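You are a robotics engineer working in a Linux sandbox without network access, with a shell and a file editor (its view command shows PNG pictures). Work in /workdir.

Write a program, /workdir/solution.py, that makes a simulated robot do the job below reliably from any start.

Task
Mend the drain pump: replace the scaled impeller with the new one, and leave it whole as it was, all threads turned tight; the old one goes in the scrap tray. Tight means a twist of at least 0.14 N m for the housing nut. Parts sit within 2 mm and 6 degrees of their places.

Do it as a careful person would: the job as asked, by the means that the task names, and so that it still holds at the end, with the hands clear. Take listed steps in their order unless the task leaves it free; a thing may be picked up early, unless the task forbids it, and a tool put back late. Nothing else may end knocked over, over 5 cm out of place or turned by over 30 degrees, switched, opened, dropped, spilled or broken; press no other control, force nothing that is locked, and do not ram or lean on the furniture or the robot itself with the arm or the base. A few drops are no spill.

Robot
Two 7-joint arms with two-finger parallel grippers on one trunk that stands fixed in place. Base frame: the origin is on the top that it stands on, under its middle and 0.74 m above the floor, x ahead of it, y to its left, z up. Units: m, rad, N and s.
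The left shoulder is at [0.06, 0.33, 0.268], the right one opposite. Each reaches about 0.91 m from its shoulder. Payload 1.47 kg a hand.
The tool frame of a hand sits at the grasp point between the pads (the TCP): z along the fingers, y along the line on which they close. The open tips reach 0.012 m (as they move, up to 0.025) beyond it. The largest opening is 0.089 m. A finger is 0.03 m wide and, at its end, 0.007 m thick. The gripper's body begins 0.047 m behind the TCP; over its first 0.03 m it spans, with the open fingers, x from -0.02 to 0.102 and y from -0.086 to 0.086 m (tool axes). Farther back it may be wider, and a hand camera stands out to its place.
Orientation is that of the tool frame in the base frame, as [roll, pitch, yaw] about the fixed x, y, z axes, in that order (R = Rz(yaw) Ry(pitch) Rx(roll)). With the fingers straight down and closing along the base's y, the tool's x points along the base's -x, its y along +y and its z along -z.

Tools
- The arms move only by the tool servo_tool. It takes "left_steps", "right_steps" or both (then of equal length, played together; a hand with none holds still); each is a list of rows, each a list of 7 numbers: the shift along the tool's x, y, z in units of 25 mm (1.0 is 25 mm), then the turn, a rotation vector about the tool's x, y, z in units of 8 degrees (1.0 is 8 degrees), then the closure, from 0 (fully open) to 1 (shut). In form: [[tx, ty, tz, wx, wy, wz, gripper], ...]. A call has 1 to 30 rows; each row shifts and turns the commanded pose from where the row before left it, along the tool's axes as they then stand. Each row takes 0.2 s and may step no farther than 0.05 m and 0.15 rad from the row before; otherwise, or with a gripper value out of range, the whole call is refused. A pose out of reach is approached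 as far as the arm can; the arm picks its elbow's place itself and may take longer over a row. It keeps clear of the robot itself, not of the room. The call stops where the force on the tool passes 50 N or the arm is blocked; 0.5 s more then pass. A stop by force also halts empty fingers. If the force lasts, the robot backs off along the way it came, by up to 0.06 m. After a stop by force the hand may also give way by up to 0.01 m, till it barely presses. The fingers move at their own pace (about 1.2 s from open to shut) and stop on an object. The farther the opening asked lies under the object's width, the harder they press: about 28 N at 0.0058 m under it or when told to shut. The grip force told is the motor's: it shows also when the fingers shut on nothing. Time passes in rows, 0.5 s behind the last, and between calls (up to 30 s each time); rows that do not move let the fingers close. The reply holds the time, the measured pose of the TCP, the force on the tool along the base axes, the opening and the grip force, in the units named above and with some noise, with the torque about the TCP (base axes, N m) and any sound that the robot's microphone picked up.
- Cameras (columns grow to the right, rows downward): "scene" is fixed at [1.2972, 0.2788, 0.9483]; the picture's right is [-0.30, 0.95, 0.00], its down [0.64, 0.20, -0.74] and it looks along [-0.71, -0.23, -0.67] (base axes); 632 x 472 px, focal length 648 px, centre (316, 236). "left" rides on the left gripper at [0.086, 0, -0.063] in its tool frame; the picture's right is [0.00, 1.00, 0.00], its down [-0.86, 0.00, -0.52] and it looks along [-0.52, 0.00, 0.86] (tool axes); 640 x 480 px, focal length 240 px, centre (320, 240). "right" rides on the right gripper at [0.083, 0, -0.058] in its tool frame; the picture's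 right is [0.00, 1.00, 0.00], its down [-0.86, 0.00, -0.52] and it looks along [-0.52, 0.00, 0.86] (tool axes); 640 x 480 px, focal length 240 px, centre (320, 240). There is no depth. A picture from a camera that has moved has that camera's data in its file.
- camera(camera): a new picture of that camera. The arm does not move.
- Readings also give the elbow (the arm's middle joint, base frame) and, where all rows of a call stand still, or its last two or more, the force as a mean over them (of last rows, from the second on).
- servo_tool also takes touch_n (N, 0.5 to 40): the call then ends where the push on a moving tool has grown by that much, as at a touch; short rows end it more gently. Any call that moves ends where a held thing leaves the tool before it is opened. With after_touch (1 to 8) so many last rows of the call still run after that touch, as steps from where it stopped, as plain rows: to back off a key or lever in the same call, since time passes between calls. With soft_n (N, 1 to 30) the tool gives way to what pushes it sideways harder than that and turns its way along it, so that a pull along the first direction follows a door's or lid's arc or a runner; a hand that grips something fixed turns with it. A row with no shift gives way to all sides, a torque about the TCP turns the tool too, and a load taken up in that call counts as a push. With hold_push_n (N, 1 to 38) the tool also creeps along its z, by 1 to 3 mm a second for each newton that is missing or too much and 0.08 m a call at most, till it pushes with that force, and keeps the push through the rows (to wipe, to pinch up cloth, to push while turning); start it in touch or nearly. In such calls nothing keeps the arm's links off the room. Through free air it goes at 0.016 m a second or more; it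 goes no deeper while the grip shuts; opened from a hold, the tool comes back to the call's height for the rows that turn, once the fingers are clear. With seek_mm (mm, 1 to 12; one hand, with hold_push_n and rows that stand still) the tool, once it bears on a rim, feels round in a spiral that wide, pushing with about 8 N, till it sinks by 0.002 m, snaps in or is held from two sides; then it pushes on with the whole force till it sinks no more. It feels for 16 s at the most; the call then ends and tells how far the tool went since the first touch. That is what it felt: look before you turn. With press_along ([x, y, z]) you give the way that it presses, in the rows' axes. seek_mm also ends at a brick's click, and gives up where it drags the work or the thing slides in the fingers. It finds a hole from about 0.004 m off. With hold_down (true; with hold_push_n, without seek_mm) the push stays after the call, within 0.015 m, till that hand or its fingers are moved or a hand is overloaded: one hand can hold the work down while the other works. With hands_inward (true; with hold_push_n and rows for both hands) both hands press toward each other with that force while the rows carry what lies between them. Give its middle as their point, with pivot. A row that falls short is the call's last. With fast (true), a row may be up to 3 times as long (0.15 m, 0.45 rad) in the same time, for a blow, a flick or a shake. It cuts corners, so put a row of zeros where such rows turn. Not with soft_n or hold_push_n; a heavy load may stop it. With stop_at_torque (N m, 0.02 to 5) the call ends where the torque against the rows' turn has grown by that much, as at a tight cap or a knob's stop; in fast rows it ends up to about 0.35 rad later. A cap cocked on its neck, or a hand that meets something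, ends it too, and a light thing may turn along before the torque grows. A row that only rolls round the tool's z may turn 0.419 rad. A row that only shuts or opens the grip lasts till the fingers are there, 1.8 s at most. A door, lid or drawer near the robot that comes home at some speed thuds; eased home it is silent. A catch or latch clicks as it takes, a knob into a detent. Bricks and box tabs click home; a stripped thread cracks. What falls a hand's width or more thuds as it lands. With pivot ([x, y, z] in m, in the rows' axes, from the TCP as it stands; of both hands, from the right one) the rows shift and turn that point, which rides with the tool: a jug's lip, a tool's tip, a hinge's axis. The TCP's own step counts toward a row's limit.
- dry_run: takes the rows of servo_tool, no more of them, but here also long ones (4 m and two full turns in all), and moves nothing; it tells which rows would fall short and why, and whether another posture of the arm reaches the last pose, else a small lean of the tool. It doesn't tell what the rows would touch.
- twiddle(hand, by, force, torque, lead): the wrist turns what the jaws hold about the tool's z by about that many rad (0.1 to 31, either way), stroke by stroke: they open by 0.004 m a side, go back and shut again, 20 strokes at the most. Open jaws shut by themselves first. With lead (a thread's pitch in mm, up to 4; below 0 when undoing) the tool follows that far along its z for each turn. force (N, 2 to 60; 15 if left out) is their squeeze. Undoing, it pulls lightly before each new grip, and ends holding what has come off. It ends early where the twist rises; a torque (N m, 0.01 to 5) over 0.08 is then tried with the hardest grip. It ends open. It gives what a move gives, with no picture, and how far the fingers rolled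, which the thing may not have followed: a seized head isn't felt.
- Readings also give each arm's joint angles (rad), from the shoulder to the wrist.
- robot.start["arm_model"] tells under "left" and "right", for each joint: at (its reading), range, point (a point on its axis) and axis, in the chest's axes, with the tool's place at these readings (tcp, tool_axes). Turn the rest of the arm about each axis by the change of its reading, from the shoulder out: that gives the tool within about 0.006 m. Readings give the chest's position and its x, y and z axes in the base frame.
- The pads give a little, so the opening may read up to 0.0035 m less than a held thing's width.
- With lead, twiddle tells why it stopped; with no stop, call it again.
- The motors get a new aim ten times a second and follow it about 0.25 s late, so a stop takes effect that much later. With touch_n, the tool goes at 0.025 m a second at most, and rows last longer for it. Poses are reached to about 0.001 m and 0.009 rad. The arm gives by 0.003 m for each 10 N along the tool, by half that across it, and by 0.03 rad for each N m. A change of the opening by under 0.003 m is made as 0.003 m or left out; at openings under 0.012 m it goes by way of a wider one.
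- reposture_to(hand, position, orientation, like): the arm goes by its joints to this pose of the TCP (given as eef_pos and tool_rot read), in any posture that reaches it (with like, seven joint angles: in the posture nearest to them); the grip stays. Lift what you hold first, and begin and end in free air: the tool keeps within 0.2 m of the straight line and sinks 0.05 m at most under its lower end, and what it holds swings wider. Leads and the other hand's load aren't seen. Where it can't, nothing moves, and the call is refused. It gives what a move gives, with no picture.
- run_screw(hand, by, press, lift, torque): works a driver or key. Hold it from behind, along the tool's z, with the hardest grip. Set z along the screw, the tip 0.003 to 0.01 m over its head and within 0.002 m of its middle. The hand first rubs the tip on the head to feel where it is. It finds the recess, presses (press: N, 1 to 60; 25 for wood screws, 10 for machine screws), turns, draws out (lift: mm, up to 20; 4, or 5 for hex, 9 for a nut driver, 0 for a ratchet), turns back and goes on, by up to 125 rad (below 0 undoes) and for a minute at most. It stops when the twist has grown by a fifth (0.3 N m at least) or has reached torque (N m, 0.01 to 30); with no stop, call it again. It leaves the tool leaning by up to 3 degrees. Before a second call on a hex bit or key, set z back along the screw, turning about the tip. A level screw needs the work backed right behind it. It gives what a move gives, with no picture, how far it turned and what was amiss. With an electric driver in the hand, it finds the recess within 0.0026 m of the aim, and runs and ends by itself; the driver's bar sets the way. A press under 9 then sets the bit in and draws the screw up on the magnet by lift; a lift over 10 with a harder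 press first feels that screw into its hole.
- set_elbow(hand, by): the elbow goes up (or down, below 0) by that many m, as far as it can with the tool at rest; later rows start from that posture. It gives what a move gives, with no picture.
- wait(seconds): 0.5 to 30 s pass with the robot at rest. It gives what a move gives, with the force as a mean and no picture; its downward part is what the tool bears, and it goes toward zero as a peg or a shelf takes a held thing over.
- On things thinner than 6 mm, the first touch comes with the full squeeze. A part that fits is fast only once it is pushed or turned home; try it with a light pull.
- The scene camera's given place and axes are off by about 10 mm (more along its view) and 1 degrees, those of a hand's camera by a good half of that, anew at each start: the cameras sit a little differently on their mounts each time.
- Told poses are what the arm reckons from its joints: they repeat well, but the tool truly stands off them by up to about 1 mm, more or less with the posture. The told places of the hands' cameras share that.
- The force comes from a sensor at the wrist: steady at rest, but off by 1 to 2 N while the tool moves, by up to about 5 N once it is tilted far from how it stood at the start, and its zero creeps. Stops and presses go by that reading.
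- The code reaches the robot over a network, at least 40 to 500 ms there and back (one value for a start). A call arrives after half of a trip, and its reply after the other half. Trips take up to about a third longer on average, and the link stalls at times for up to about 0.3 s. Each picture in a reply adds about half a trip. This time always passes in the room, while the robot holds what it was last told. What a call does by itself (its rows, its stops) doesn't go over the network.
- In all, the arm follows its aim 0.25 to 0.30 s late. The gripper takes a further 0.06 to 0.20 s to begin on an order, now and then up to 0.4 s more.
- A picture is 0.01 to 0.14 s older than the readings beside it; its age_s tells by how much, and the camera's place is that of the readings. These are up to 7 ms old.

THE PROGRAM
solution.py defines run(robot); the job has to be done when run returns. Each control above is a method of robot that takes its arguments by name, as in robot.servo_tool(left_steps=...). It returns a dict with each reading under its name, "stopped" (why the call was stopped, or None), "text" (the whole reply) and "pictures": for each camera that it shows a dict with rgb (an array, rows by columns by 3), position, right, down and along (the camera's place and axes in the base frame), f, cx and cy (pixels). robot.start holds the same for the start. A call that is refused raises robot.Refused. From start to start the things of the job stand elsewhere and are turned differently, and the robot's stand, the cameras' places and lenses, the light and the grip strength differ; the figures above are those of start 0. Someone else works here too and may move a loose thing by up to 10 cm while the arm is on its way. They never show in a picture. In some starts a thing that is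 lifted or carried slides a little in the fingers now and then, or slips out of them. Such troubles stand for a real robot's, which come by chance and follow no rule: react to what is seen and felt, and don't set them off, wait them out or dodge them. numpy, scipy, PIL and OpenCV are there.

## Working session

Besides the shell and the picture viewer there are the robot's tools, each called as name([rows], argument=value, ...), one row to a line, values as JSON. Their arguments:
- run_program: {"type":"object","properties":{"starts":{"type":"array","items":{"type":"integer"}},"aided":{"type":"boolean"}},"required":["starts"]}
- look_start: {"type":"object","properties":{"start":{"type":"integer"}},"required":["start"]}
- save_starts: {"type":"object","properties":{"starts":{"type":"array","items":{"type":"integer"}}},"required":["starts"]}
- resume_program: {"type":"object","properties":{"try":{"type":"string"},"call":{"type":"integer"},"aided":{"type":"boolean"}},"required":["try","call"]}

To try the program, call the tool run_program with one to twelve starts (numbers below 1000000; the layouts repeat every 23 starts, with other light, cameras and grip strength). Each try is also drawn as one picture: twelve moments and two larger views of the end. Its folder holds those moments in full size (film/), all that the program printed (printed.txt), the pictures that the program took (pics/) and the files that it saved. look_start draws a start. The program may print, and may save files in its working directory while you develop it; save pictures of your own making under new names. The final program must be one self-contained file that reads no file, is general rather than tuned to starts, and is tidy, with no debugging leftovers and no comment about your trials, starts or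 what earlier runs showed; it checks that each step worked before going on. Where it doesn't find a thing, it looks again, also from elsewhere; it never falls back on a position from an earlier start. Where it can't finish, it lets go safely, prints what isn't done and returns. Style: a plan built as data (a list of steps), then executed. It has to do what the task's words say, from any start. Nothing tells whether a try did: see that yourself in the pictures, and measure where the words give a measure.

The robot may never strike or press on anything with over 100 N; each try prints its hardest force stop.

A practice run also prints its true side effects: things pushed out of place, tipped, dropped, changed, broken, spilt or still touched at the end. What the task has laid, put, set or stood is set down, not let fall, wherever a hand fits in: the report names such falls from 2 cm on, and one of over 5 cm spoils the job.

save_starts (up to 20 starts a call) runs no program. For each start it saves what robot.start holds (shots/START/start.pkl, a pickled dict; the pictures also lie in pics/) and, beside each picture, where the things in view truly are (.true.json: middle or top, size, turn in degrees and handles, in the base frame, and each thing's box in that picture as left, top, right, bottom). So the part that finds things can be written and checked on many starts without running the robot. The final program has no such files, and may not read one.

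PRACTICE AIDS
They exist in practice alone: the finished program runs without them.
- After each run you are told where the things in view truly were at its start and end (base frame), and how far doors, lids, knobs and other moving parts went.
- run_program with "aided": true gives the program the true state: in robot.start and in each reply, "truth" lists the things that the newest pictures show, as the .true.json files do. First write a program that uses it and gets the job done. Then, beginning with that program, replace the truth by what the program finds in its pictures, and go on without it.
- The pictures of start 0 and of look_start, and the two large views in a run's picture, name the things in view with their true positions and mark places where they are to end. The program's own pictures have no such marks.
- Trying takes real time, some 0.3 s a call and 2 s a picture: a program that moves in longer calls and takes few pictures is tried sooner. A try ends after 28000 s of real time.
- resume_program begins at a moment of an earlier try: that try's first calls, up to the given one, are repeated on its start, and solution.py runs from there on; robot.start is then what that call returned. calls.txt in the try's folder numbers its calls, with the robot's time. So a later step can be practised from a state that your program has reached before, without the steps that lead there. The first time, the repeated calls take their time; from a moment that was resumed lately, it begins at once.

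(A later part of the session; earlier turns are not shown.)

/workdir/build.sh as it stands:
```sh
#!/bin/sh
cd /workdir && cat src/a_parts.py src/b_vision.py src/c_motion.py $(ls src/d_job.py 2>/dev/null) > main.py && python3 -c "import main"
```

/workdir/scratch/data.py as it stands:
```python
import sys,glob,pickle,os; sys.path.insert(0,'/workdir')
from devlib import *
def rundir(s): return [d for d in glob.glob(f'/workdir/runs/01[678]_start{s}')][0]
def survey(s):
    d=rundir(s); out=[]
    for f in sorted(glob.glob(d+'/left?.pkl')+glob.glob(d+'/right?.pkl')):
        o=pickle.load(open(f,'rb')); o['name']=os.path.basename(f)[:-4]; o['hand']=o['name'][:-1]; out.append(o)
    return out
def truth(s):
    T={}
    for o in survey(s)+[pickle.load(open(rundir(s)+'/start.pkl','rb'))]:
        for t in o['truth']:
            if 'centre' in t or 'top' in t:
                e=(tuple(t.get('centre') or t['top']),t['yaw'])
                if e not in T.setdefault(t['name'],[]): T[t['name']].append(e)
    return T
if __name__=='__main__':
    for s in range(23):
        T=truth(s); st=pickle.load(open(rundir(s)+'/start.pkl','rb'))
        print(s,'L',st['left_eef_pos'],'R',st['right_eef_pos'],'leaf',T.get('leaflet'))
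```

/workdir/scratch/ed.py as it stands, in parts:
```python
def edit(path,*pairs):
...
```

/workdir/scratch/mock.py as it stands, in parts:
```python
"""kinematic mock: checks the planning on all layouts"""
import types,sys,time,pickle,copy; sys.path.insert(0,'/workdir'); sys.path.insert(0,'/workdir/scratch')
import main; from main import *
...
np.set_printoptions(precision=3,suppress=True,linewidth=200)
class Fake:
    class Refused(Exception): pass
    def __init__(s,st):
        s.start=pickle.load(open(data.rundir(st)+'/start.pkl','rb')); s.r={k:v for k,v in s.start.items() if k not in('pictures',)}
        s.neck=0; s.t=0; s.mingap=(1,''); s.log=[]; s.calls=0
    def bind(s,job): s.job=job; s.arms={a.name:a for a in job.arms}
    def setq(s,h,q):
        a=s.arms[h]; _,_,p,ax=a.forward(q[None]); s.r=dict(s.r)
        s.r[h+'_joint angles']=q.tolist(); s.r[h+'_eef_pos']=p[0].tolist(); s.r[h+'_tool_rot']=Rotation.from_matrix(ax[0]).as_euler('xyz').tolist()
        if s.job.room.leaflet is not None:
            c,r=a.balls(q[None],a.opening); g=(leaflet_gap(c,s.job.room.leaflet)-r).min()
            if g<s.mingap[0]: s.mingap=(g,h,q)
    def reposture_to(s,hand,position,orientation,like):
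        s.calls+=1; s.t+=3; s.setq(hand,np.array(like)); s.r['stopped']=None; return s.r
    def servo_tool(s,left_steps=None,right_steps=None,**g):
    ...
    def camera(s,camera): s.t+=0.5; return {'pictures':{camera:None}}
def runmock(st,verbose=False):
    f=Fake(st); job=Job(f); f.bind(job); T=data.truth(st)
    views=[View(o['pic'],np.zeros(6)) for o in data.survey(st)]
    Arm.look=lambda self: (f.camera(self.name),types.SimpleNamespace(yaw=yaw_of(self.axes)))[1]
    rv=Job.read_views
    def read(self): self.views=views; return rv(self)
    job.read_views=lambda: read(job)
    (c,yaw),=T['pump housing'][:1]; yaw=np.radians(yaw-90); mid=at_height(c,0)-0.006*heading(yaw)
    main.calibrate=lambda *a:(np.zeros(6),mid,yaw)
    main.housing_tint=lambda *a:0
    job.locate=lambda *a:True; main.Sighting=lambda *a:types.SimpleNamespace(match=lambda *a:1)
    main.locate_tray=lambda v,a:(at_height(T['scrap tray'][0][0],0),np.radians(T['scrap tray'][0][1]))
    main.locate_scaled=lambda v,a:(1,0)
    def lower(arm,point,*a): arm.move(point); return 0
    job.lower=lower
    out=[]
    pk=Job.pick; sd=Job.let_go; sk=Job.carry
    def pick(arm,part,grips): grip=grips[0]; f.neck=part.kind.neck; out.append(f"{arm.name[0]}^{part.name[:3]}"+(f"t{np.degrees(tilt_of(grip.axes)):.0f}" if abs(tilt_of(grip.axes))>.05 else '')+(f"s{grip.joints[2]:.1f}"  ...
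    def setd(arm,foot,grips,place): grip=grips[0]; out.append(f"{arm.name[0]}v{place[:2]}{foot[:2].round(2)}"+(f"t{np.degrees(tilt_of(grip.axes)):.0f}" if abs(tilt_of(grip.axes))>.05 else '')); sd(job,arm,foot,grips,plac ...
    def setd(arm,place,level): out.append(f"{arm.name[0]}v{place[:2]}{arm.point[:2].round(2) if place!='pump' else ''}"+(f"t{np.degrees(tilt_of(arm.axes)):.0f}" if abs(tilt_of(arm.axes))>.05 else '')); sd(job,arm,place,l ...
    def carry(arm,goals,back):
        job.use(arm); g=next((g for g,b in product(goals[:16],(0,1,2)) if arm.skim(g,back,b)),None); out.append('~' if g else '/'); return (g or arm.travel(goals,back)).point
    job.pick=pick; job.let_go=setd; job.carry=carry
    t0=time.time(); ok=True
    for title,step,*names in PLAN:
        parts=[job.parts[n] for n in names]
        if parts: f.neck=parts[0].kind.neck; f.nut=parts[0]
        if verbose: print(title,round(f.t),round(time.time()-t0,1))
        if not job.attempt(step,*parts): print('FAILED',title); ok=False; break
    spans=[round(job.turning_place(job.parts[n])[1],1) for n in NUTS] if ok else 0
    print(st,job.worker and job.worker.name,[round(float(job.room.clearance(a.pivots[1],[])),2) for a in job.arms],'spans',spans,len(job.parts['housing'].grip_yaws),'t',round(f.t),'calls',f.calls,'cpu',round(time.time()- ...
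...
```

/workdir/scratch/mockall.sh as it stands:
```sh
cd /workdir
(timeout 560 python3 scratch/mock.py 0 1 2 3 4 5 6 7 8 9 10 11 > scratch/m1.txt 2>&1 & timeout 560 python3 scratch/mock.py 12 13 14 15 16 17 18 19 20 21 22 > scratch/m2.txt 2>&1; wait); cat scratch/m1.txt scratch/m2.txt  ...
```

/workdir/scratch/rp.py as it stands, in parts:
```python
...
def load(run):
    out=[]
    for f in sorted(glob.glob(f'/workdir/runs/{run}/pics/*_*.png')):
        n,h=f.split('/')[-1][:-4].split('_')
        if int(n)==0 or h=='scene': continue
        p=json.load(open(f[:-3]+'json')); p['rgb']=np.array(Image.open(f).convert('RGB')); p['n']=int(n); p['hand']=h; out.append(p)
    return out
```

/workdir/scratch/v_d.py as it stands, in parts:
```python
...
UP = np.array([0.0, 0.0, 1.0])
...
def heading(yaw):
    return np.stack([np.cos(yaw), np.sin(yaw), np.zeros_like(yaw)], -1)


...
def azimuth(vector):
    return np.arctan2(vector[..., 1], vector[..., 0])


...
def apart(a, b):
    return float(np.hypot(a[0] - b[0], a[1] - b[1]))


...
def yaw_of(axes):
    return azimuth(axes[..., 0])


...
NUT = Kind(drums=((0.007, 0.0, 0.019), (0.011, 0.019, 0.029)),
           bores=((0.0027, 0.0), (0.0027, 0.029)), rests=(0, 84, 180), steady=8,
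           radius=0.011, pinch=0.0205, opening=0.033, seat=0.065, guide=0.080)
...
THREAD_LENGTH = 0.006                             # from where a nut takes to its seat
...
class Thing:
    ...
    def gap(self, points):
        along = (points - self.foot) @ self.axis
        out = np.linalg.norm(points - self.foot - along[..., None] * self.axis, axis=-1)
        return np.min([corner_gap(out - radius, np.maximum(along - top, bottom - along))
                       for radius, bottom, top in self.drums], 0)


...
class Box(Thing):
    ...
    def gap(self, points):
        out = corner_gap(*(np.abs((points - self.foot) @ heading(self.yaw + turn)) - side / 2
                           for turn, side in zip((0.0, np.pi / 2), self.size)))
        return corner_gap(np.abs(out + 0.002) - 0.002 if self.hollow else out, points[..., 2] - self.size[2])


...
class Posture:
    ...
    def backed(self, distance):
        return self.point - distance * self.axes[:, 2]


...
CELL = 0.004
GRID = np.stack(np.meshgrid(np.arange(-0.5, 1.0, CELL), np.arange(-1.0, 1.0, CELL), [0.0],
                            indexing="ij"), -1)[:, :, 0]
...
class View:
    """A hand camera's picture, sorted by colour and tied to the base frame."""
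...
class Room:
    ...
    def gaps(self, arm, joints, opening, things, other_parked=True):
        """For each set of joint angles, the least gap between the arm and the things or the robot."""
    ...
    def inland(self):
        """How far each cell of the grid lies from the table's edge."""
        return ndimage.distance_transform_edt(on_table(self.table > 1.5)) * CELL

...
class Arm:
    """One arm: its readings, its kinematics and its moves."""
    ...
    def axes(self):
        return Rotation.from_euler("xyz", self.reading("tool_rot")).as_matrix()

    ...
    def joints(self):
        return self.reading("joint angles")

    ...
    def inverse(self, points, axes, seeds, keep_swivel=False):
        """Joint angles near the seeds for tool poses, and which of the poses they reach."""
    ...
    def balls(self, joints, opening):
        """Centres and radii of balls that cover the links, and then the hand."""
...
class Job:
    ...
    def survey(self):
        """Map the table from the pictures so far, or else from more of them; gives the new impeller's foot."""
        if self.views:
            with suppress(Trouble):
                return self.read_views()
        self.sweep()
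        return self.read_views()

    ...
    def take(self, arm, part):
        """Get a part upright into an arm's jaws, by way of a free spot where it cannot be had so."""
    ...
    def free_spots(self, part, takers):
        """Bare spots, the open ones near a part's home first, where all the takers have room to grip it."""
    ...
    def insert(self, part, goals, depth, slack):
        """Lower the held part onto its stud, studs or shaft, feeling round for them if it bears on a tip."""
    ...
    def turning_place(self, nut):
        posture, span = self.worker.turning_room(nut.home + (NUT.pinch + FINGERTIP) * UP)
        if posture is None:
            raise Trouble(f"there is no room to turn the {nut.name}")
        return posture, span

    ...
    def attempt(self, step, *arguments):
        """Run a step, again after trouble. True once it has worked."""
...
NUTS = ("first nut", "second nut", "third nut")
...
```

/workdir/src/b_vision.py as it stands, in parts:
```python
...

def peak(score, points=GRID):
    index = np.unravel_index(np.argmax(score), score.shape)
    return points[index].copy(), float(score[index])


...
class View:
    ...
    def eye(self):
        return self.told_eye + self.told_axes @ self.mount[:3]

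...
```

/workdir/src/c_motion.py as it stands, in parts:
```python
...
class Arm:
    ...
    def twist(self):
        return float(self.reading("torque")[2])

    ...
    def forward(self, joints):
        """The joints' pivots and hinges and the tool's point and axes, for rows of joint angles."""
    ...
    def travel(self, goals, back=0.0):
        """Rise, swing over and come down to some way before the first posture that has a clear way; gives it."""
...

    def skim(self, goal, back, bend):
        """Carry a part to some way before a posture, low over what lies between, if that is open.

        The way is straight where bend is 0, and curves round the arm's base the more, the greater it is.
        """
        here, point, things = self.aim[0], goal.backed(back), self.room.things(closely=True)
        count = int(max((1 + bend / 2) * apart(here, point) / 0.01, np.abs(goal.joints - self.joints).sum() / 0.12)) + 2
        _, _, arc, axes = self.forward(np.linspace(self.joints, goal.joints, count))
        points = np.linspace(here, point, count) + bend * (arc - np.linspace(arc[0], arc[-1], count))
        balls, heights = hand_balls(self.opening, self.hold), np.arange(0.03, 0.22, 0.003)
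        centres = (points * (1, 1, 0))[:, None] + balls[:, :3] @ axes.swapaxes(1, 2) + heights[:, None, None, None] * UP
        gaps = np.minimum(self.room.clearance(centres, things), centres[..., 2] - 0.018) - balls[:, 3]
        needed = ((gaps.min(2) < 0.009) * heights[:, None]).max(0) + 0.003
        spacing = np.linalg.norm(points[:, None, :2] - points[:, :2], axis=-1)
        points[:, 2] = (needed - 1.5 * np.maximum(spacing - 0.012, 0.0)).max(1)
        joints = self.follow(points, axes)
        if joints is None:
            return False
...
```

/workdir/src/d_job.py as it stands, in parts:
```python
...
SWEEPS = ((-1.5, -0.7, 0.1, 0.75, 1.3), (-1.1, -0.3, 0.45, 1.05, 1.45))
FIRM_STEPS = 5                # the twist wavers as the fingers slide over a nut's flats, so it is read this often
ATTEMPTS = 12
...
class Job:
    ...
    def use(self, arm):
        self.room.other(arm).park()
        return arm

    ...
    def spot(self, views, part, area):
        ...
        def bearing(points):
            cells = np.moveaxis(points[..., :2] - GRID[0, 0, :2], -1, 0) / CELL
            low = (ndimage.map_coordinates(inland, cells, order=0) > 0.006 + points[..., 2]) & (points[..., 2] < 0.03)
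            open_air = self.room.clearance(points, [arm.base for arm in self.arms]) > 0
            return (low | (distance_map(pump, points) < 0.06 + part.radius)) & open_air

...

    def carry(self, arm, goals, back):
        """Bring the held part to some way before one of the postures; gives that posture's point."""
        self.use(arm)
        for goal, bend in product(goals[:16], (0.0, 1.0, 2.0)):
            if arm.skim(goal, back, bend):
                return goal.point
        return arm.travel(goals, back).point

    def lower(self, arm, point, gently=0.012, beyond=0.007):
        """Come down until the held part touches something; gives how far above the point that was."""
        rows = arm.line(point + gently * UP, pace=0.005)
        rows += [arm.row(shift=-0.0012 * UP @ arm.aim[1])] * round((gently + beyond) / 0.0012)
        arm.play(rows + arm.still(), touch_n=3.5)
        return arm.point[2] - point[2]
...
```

```bash
cd /workdir && python3 - <<'E'
s=open('scratch/mock.py').read()
s=s.replace("    Arm.look=lambda self: (f.camera(self.name),types.SimpleNamespace(yaw=yaw_of(self.axes)))[1]\n",
"    Arm.look=lambda self: (f.camera(self.name),types.SimpleNamespace(yaw=yaw_of(self.axes)))[1]\n    main.View=FakeView; main.white_balance=lambda *a:1.0\n")
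s=s.replace("views=[View(o['pic'],np.zeros(6)) for o in data.survey(st)]","views=[RealView(o['pic'],np.zeros(6)) for o in data.survey(st)]")
s=s.replace("class Fake:","RealView=View\nclass FakeView(View):\n    def __init__(s,*a): pass\nclass Fake:",1)
i=s.index("    def carry(arm,goals,back):"); j=s.index("    job.pick=pick")
s=s[:i]+'''    def carry(arm,goals,back):
        f.path=[]; name=arm.hold.part.name; t0=time.time(); p=sk(job,arm,goals,back); P=np.array(f.path); f.path=None
        inl=ndimage.map_coordinates(job.room.inland(),((P[:,:2]-GRID[0,0,:2])/CELL).T,order=1)
        f.carries.append((name,P[:,2].max(),inl.min(),min(inl[0],inl[-1]),time.time()-t0)); out.append('/' if P[:,2].max()>0.2 else '~'); return p
'''+s[j:]
s=s.replace("s.neck=0; s.t=0;","s.path=None; s.carries=[]; s.neck=0; s.t=0;")
s=s.replace("        if s.job.room.leaflet is not None:","        if s.path is not None: s.path.append(p[0])\n        if s.job.room.leaflet is not None:")
s=s.replace("s.calls+=1; s.t+=3; s.setq(hand,np.array(like));","s.calls+=1; s.t+=3; [s.setq(hand,q) for q in np.linspace(s.r[hand+'_joint angles'],like,8 if s.path is not None else 2)[1:]];")
s=s.replace("def runmock(st,verbose=False):","def runmock(st,verbose=False,extra=None):")
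s=s.replace("        if not job.attempt(step,*parts): print('FAILED',title); ok=False; break","        if extra and title.startswith('screw the first'): return extra(job,f,st)\n        if not job.attempt(step,*parts): print('FAILED',title); ok=False; break")
open('scratch/mock.py','w').write(s)
E
cat > scratch/mockc.py <<'E'
"""carry heights and edge distances, nominal and from other spots"""
import sys; sys.path.insert(0,'/workdir/scratch')
from mock import *
def show(C): return ' '.join(f"{n[:3]}:z{z:.2f},in{i*1e3:.0f}/{e*1e3:.0f}" for n,z,i,e,t in C if z>0.2 or i<min(e-0.01,0.05))
def extra(job,f,st):
    nominal=list(f.carries); f.carries.clear(); arm=job.worker; n=0
    for name in NUTS:
        nut=job.parts[name]; foot=nut.foot.copy(); nut.place='lost'
        spots=list(islice(job.free_spots(nut,[arm]),14))[::2]; posture,span=job.turning_place(nut); f.neck=NUT.neck
        for spot in [foot]+spots:
            nut.foot,nut.place=spot,'table'; arm.tried.clear()
            try:
                job.take(arm,nut); job.carry(arm,[replace(posture,point=nut.home+THREAD_LENGTH*UP-posture.axes@arm.hold.foot)],0.022); n+=1
            except Trouble as e: print('  ',st,name,spot,e)
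            arm.hold=None; nut.place='lost'
        nut.foot,nut.place=foot,'table'
    print(st,'NOMINAL',show(nominal),'| OTHER',n,show(f.carries),'cpu %.1f'%max(c[4] for c in nominal+f.carries),flush=True)
for st in sys.argv[1:]: runmock(int(st),extra=extra)
E
cat > scratch/mockc.sh <<'E'
cd /workdir; export OMP_NUM_THREADS=1
(timeout 570 python3 scratch/mockc.py 0 1 2 3 4 5 6 7 8 9 10 11 > scratch/m1.txt 2>&1 & timeout 570 python3 scratch/mockc.py 12 13 14 15 16 17 18 19 20 21 22 > scratch/m2.txt 2>&1; wait); cat scratch/m1.txt scratch/m2.txt | cut -c1-400
E
sh scratch/mockc.sh
```

```text
0 NOMINAL  | OTHER 24  cpu 0.5
1 NOMINAL  | OTHER 24  cpu 3.8
2 NOMINAL  | OTHER 24  cpu 0.3
3 NOMINAL fir:z0.16,in46/112 sca:z0.08,in0/64 | OTHER 24 fir:z0.26,in52/52 sec:z0.40,in64/64 cpu 0.7
4 NOMINAL new:z0.07,in0/64 | OTHER 18 fir:z0.36,in76/76 cpu 1.5
5 NOMINAL sca:z0.08,in0/64 | OTHER 24 fir:z0.26,in52/52 cpu 0.8
6 NOMINAL  | OTHER 24  cpu 4.0
7 NOMINAL  | OTHER 24  cpu 0.3
  the scrap tray, the leaflet or the new impeller is not in plain sight
8 NOMINAL  | OTHER 24  cpu 0.6
9 NOMINAL sca:z0.13,in48/126 | OTHER 24  cpu 0.7
10 NOMINAL  | OTHER 24  cpu 0.4
11 NOMINAL sca:z0.13,in16/120 | OTHER 24  cpu 8.5
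12 NOMINAL  | OTHER 24  cpu 0.8
13 NOMINAL  | OTHER 24  cpu 0.3
14 NOMINAL hou:z0.20,in204/204 hou:z0.20,in204/204 | OTHER 24  cpu 0.5
15 NOMINAL sca:z0.22,in238/267 | OTHER 24  cpu 8.1
16 NOMINAL  | OTHER 24  cpu 0.6
17 NOMINAL  | OTHER 24  cpu 0.3
18 NOMINAL  | OTHER 24  cpu 0.3
19 NOMINAL  | OTHER 24  cpu 0.4
20 NOMINAL  | OTHER 24  cpu 0.3
21 NOMINAL  | OTHER 24  cpu 0.4
22 NOMINAL  | OTHER 24  cpu 0.3
```

```bash
cd /workdir && python3 - <<'E'
import sys; sys.path.insert(0,'scratch')
from ed import edit
edit('src/b_vision.py',
 ("def peak(score, points=GRID):",'''def look_up(image, points):
    """The values of a top-down image of the grid under some points."""
    return ndimage.map_coordinates(image, np.moveaxis(points[..., :2] - GRID[0, 0, :2], -1, 0) / CELL, order=0)


def peak(score, points=GRID):'''))
edit('src/c_motion.py',
 ("    def skim(self, goal, back, bend):","        balls, heights = hand_balls",'''    def curve(self, goal, back, bend, bow=0.0, twist=0.0):
        """Points and axes of a way for the tool to some way before a posture.

        It curves round the arm's base the more, the greater bend is. Halfway, it is shifted sideways by bow,
        and the wrist is rolled on by twist.
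        """
        here, point = self.aim[0], goal.backed(back)
        length = (1 + bend / 2) * apart(here, point) + 2 * abs(bow)
        count = int(max(length / 0.01, (np.abs(goal.joints - self.joints).sum() + 3 * abs(twist)) / 0.12)) + 2
        hump = np.sin(np.linspace(0, np.pi, count))[:, None]
        _, _, arc, axes = self.forward(np.linspace(self.joints, goal.joints, count) + twist * hump * np.eye(7)[6])
        points = np.linspace(here, point, count) + bend * (arc - np.linspace(arc[0], arc[-1], count))
        return points + bow * hump * heading(azimuth(point - here) + np.pi / 2), axes

    def skim(self, goal, back, points, axes):
        """Carry a part along a curve to some way before a posture, low over what lies between, if that is open."""
        point, things = goal.backed(back), self.room.things(closely=True)
'''))
edit('src/d_job.py',
 ("FIRM_STEPS = 5 ","CURVES = tuple(product((0.0, 1.0), (0.0, 0.03, -0.03, 0.07, -0.07), (0.0, 0.8, -0.8)))     # bend, bow and twist\nFIRM_STEPS = 5 "),
 ("""            cells = np.moveaxis(points[..., :2] - GRID[0, 0, :2], -1, 0) / CELL
            low = (ndimage.map_coordinates(inland, cells, order=0) > 0.006 + points[..., 2]) & (points[..., 2] < 0.03)
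""","""            low = (look_up(inland, points) > 0.006 + points[..., 2]) & (points[..., 2] < 0.03)
"""),
 ("    def carry(self, arm, goals, back):","        return arm.travel(goals, back).point",'''    def carry(self, arm, goals, back):
        """Bring the held part to some way before one of the postures, if possible low and well over the table.

        Gives that posture's point.
        """
        self.use(arm)
        ways = [(goal, *arm.curve(goal, back, bend)) for goal, bend in product(goals[:16], (0.0, 1.0, 2.0))]
        ways += [(goal, *arm.curve(goal, back, *shape)) for goal, shape in product(goals[:4], CURVES)]
        inland = np.minimum(self.room.inland(), 0.05) // 0.016
        for goal, points, axes in sorted(ways, key=lambda way: -look_up(inland, way[1]).min()):
            if arm.skim(goal, back, points, axes):
                return goal.point
'''))
E
./build.sh; sh scratch/mockc.sh
```

```text
0 NOMINAL  | OTHER 24  cpu 0.5
1 NOMINAL  | OTHER 24  cpu 2.2
2 NOMINAL  | OTHER 24  cpu 0.4
3 NOMINAL fir:z0.22,in112/112 sca:z0.08,in0/64 | OTHER 24  cpu 24.0
4 NOMINAL new:z0.07,in0/64 | OTHER 18  cpu 29.3
5 NOMINAL sca:z0.08,in15/64 | OTHER 24  cpu 17.8
6 NOMINAL  | OTHER 24  cpu 4.2
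7 NOMINAL  | OTHER 24  cpu 0.4
  the scrap tray, the leaflet or the new impeller is not in plain sight
8 NOMINAL  | OTHER 24  cpu 0.9
9 NOMINAL sca:z0.13,in48/126 | OTHER 24  cpu 0.6
10 NOMINAL  | OTHER 24  cpu 0.4
11 NOMINAL sca:z0.13,in16/120 | OTHER 24  cpu 37.6
12 NOMINAL  | OTHER 24  cpu 0.8
13 NOMINAL  | OTHER 24  cpu 0.4
14 NOMINAL hou:z0.20,in204/204 hou:z0.20,in204/204 | OTHER 24  cpu 0.5
15 NOMINAL sca:z0.22,in238/267 | OTHER 24  cpu 9.4
16 NOMINAL  | OTHER 24  cpu 0.7
17 NOMINAL  | OTHER 24  cpu 0.4
18 NOMINAL  | OTHER 24  cpu 0.3
19 NOMINAL  | OTHER 24  cpu 0.4
20 NOMINAL  | OTHER 24  cpu 0.4
21 NOMINAL  | OTHER 24  cpu 0.4
22 NOMINAL  | OTHER 24  cpu 0.4
```

```bash
cd /workdir && cat > scratch/mockd.py <<'E'
import sys; sys.path.insert(0,'/workdir/scratch')
from mock import *
import collections
sk=Arm.skim; fo=Arm.follow; why=[None]; T=collections.Counter()
def f2(arm,points,axes):
    t=time.time(); j=fo(arm,points,axes); T['follow']+=time.time()-t
    if j is None:
        q=arm.joints[None]
        for i,(p,a) in enumerate(zip(points,axes)):
            q,g=arm.inverse(p[None],a[None],q)
            if not g[0] or q[0,5]<.25 or abs(q[0,6])>2.9: why[0]=f'ik {i}/{len(points)} {q[0].round(2)} r{apart(p,arm.base.foot):.3f} z{p[2]:.2f}'; break
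    else:
        g=arm.room.gaps(arm,j,arm.opening,arm.room.things(closely=True)); i=np.argmin(g); c,rad=arm.balls(j[[i]],arm.opening)
        why[0]=f'gap {g[i]:.3f} {i}/{len(g)} own {(arm.base.gap(c)[0]-rad)[10:].min():.3f} rmin {min(apart(p,arm.base.foot) for p in points):.3f} end{j[-1].round(2)}'
    return j
def s2(arm,goal,back,points,axes):
    name=arm.hold.part.name; q=arm.joints; t=time.time(); ok=sk(arm,goal,back,points,axes); T['skim']+=time.time()-t; T['n']+=1
    if name.startswith(sys.argv[2]): print(arm.name[0],name[:5],ok,'in',round(look_up(arm.room.inland(),points).min(),3),q.round(1)[[0,2,6]],goal.joints.round(1)[[0,2,6]],why[0])
    return ok
Arm.skim=s2; Arm.follow=f2
runmock(int(sys.argv[1]),extra=lambda *a:None); print(T)
E
export OMP_NUM_THREADS=1; python3 scratch/mockd.py 11 sca > /tmp/d1.txt & python3 scratch/mockd.py 3 sca > /tmp/d2.txt; wait; for f in /tmp/d1.txt /tmp/d2.txt; do wc -l $f; awk 'NR<4||NR%6==0' $f | cut -c1-170; tail -2 $f; done; python3 -c "
import pickle;import numpy as np;print(np.array(pickle.load(open('/workdir/shots/0/start.pkl','rb'))['arm_model']['left']['range']))"
```

```text
151 /tmp/d1.txt
l scale False in 0.12 [ 1.9 -0.9 -0.1] [-0.2 -0.5 -0.1] ik 13/42 [ 1.22 -1.65 -0.88  3.14 -0.89  1.65  0.04] r0.157 z0.11
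l scale False in 0.084 [ 1.9 -0.9 -0.1] [-0.2 -0.5 -0.1] gap -0.015 49/50 own 0.079 rmin 0.207 end[ 0.48 -1.35 -1.28  2.92 -1.24  1.41  0.53]
l scale False in 0.12 [ 1.9 -0.9 -0.1] [-0.2 -0.5 -0.3] ik 14/43 [ 1.18 -1.68 -0.93  3.16 -0.93  1.66 -0.05] r0.156 z0.10
l scale False in 0.084 [ 1.9 -0.9 -0.1] [ 0.2 -1.  -0. ] gap -0.018 49/50 own 0.079 rmin 0.207 end[ 0.5  -1.38 -1.29  2.92 -1.26  1.45  0.28]
l scale False in 0.084 [ 1.9 -0.9 -0.1] [-0.2 -0.5  0.2] gap -0.010 49/50 own 0.078 rmin 0.207 end[ 0.47 -1.3  -1.27  2.93 -1.22  1.37  0.78]
l scale False in 0.084 [ 1.9 -0.9 -0.1] [-0.2 -0.5 -0.9] gap -0.024 49/50 own 0.081 rmin 0.207 end[ 0.52 -1.47 -1.31  2.92 -1.29  1.53 -0.22]
l scale False in 0.084 [ 1.9 -0.9 -0.1] [-0.2 -0.5 -1.1] gap -0.026 49/50 own 0.082 rmin 0.207 end[ 0.54 -1.51 -1.31  2.91 -1.31  1.57 -0.47]
l scale False in 0.08 [ 1.9 -0.9 -0.1] [-1.   0.5 -0.1] gap -0.006 62/63 own 0.077 rmin 0.207 end[ 0.46 -1.27 -1.26  2.93 -1.21  1.34  1.03]
l scale False in 0.12 [ 1.9 -0.9 -0.1] [-0.2 -0.5 -0.1] ik 10/42 [ 1.36 -1.69 -0.75  3.15 -0.76  1.68  0.03] r0.146 z0.12
l scale False in 0.12 [ 1.9 -0.9 -0.1] [-0.2 -0.5 -0.1] ik 7/48 [ 1.53 -1.6  -0.76  3.15 -0.77  1.59  0.01] r0.152 z0.11
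l scale False in 0.084 [ 1.9 -0.9 -0.1] [-0.2 -0.5 -0.1] gap -0.015 49/50 own 0.079 rmin 0.207 end[ 0.48 -1.35 -1.28  2.92 -1.24  1.41  0.53]
l scale False in 0.058 [ 1.9 -0.9 -0.1] [-0.2 -0.5 -0.1] gap -0.011 55/56 own 0.078 rmin 0.207 end[ 0.47 -1.31 -1.27  2.93 -1.23  1.38  0.52]
l scale False in 0.12 [ 1.9 -0.9 -0.1] [-0.2 -0.5 -0.3] ik 14/43 [ 1.18 -1.68 -0.93  3.16 -0.93  1.66 -0.05] r0.156 z0.10
l scale False in 0.12 [ 1.9 -0.9 -0.1] [-0.2 -0.5 -0.3] gap -0.025 42/43 own 0.081 rmin 0.182 end[ 0.53 -1.49 -1.31  2.91 -1.3   1.55  0.31]
l scale False in 0.088 [ 1.9 -0.9 -0.1] [-0.2 -0.5 -0.3] gap -0.021 47/48 own 0.080 rmin 0.205 end[ 0.51 -1.42 -1.3   2.92 -1.27  1.48  0.29]
l scale False in 0.104 [ 1.9 -0.9 -0.1] [-0.2 -0.5 -0.3] gap -0.023 55/56 own 0.080 rmin 0.194 end[ 0.51 -1.44 -1.3   2.92 -1.28  1.5   0.3 ]
l scale False in 0.12 [ 1.9 -0.9 -0.1] [-0.2 -0.5 -0.3] ik 25/64 [ 1.17 -1.66 -0.91  3.16 -0.92  1.64  0.06] r0.157 z0.10
l scale False in 0.12 [ 1.9 -0.9 -0.1] [ 0.2 -1.  -0. ] ik 10/40 [ 1.33 -1.71 -0.79  3.15 -0.78  1.7  -0.03] r0.143 z0.12
l scale False in 0.12 [ 1.9 -0.9 -0.1] [ 0.2 -1.  -0. ] ik 7/48 [ 1.54 -1.6  -0.78  3.15 -0.77  1.59 -0.02] r0.152 z0.11
l scale False in 0.084 [ 1.9 -0.9 -0.1] [ 0.2 -1.  -0. ] gap -0.018 49/50 own 0.079 rmin 0.207 end[ 0.5  -1.38 -1.29  2.92 -1.26  1.45  0.28]
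l scale False in 0.058 [ 1.9 -0.9 -0.1] [ 0.2 -1.  -0. ] gap -0.015 55/56 own 0.079 rmin 0.207 end[ 0.48 -1.35 -1.28  2.92 -1.24  1.41  0.27]
l scale False in 0.12 [ 1.9 -0.9 -0.1] [ 0.2 -1.  -0.3] ik 11/34 [ 1.2  -1.67 -0.95  3.15 -0.95  1.67 -0.12] r0.156 z0.10
l scale False in 0.12 [ 1.9 -0.9 -0.1] [ 0.2 -1.  -0.3] gap -0.027 39/40 own 0.082 rmin 0.182 end[ 0.54 -1.53 -1.32  2.91 -1.32  1.59  0.06]
l scale False in 0.088 [ 1.9 -0.9 -0.1] [ 0.2 -1.  -0.3] gap -0.024 47/48 own 0.081 rmin 0.205 end[ 0.52 -1.46 -1.31  2.92 -1.29  1.52  0.04]
l scale False in 0.104 [ 1.9 -0.9 -0.1] [ 0.2 -1.  -0.3] gap -0.025 55/56 own 0.081 rmin 0.196 end[ 0.53 -1.49 -1.31  2.92 -1.3   1.55  0.05]
l scale False in 0.12 [ 1.9 -0.9 -0.1] [ 0.2 -1.  -0.3] ik 25/64 [ 1.19 -1.65 -0.95  3.14 -0.94  1.65 -0.03] r0.158 z0.10
l scale False in 0.016 [ 1.9 -0.9 -0.1] [ 0.2 -1.  -0.3] gap -0.012 65/66 own 0.078 rmin 0.207 end[ 0.48 -1.32 -1.28  2.93 -1.23  1.39  0.  ]
l scale True in 0.016 [ 1.9 -0.9 -0.1] [-0.2 -0.5  0.5] gap 0.011 59/66 own 0.096 rmin 0.207 end[ 0.42 -1.18 -1.23  2.94 -1.16  1.25  1.  ]
l scale True in 0.016 [ 1.9 -0.9 -0.1] [-0.2 -0.5  0.5] gap 0.011 59/66 own 0.096 rmin 0.207 end[ 0.42 -1.18 -1.23  2.94 -1.16  1.25  1.  ]
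Counter({'n': 157, 'skim': 47.14661169052124, 'follow': 3.1406381130218506})
91 /tmp/d2.txt
r scale True in 0.064 [ 1.6 -0.   0.8] [1.3 0.  1.3] gap 0.009 6/16 own 0.288 rmin 0.478 end[ 1.43  0.28 -0.18  2.19  0.08  0.67  1.2 ]
l scale False in 0.064 [ 0.9 -0.   0.4] [-1.7  0.   0.1] ik 6/45 [ 0.84 -0.84  0.02  3.15  0.03  0.85  0.63] r0.193 z0.08
l scale False in 0.064 [ 0.9 -0.   0.4] [-1.7  0.   0.3] ik 6/45 [ 0.83 -0.84  0.03  3.15  0.04  0.85  0.66] r0.193 z0.08
l scale False in 0.064 [ 0.9 -0.   0.4] [-1.6  0.  -0.2] ik 6/45 [ 0.85 -0.83  0.01  3.14  0.01  0.85  0.57] r0.194 z0.08
l scale False in 0.064 [ 0.9 -0.   0.4] [-1.2 -0.5  0. ] ik 6/45 [ 0.85 -0.83  0.01  3.15  0.02  0.85  0.57] r0.194 z0.08
l scale False in 0.064 [ 0.9 -0.   0.4] [-1.7  0.   0.1] ik 6/45 [ 0.84 -0.84  0.02  3.15  0.03  0.85  0.63] r0.193 z0.08
l scale False in 0.064 [ 0.9 -0.   0.4] [-1.7  0.   0.1] ik 8/51 [ 0.77 -0.86 -0.01  3.16  0.    0.87  0.61] r0.189 z0.08
l scale False in 0.056 [ 0.9 -0.   0.4] [-1.7  0.   0.1] ik 10/59 [ 0.69 -0.82 -0.06  3.14 -0.04  0.85  0.56] r0.194 z0.08
l scale False in 0.064 [ 0.9 -0.   0.4] [-1.7  0.   0.3] ik 6/51 [ 0.89 -0.78  0.05  3.15  0.07  0.78  0.67] r0.197 z0.07
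l scale False in 0.064 [ 0.9 -0.   0.4] [-1.7  0.   0.3] ik 10/59 [ 0.93 -1.14  0.11  3.16  0.13  1.15  0.85] r0.169 z0.11
l scale False in 0.064 [ 0.9 -0.   0.4] [-1.6  0.  -0. ] ik 6/45 [ 0.84 -0.83  0.02  3.15  0.02  0.85  0.6 ] r0.194 z0.08
l scale False in 0.064 [ 0.9 -0.   0.4] [-1.6  0.  -0. ] ik 8/51 [ 0.77 -0.86 -0.01  3.16 -0.01  0.87  0.58] r0.189 z0.08
l scale False in 0.056 [ 0.9 -0.   0.4] [-1.6  0.  -0. ] ik 11/59 [ 0.66 -0.84 -0.07  3.15 -0.06  0.87  0.53] r0.190 z0.08
l scale False in 0.064 [ 0.9 -0.   0.4] [-1.3 -0.5  0.4] ik 6/51 [ 0.89 -0.78  0.04  3.16  0.06  0.78  0.64] r0.197 z0.07
l scale False in 0.064 [ 0.9 -0.   0.4] [-1.3 -0.5  0.4] ik 9/59 [ 0.94 -1.08  0.09  3.14  0.11  1.1   0.77] r0.177 z0.11
l scale False in 0.032 [ 0.9 -0.   0.4] [-1.7  0.   0.1] ik 23/81 [ 0.43 -0.78 -0.16  3.14 -0.13  0.82  0.57] r0.191 z0.07
l scale False in 0.032 [ 0.9 -0.   0.4] [-1.6  0.  -0. ] ik 23/81 [ 0.45 -0.77 -0.16  3.14 -0.15  0.82  0.52] r0.192 z0.07
l scale True in 0.0 [ 0.9 -0.   0.4] [-1.7  0.   0.1] gap 0.009 60/67 own 0.064 rmin 0.204 end[-0.96 -0.71 -0.85  2.97 -0.58  0.97  0.61]
l scale True in 0.0 [ 0.9 -0.   0.4] [-1.7  0.   0.1] gap 0.009 60/67 own 0.064 rmin 0.204 end[-0.96 -0.71 -0.85  2.97 -0.58  0.97  0.61]
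Counter({'n': 108, 'skim': 29.414326190948486, 'follow': 1.1107070446014404})
[[-3.05433  3.05433]
 [-2.02458  2.05949]
 [-3.05433  3.05433]
 [-0.05236  3.15905]
 [-3.05433  3.05433]
 [-1.65806  3.10669]
 [-3.05433  3.05433]]
```

```bash
cd /workdir; ls; wc -l src/*.py; cat build.sh; diff <(cat solution.py) scratch/v_d.py && echo same
```

```text
__pycache__
build.sh
devlib.py
harness.py
main.py
main_v1.py
pics
probes.py
runs
scratch
shots
solution.py
src
src_v1
start0
  251 src/a_parts.py
  464 src/b_vision.py
  544 src/c_motion.py
  716 src/d_job.py
 1975 total
#!/bin/sh
cd /workdir && cat src/a_parts.py src/b_vision.py src/c_motion.py $(ls src/d_job.py 2>/dev/null) > main.py && python3 -c "import main"
same
```

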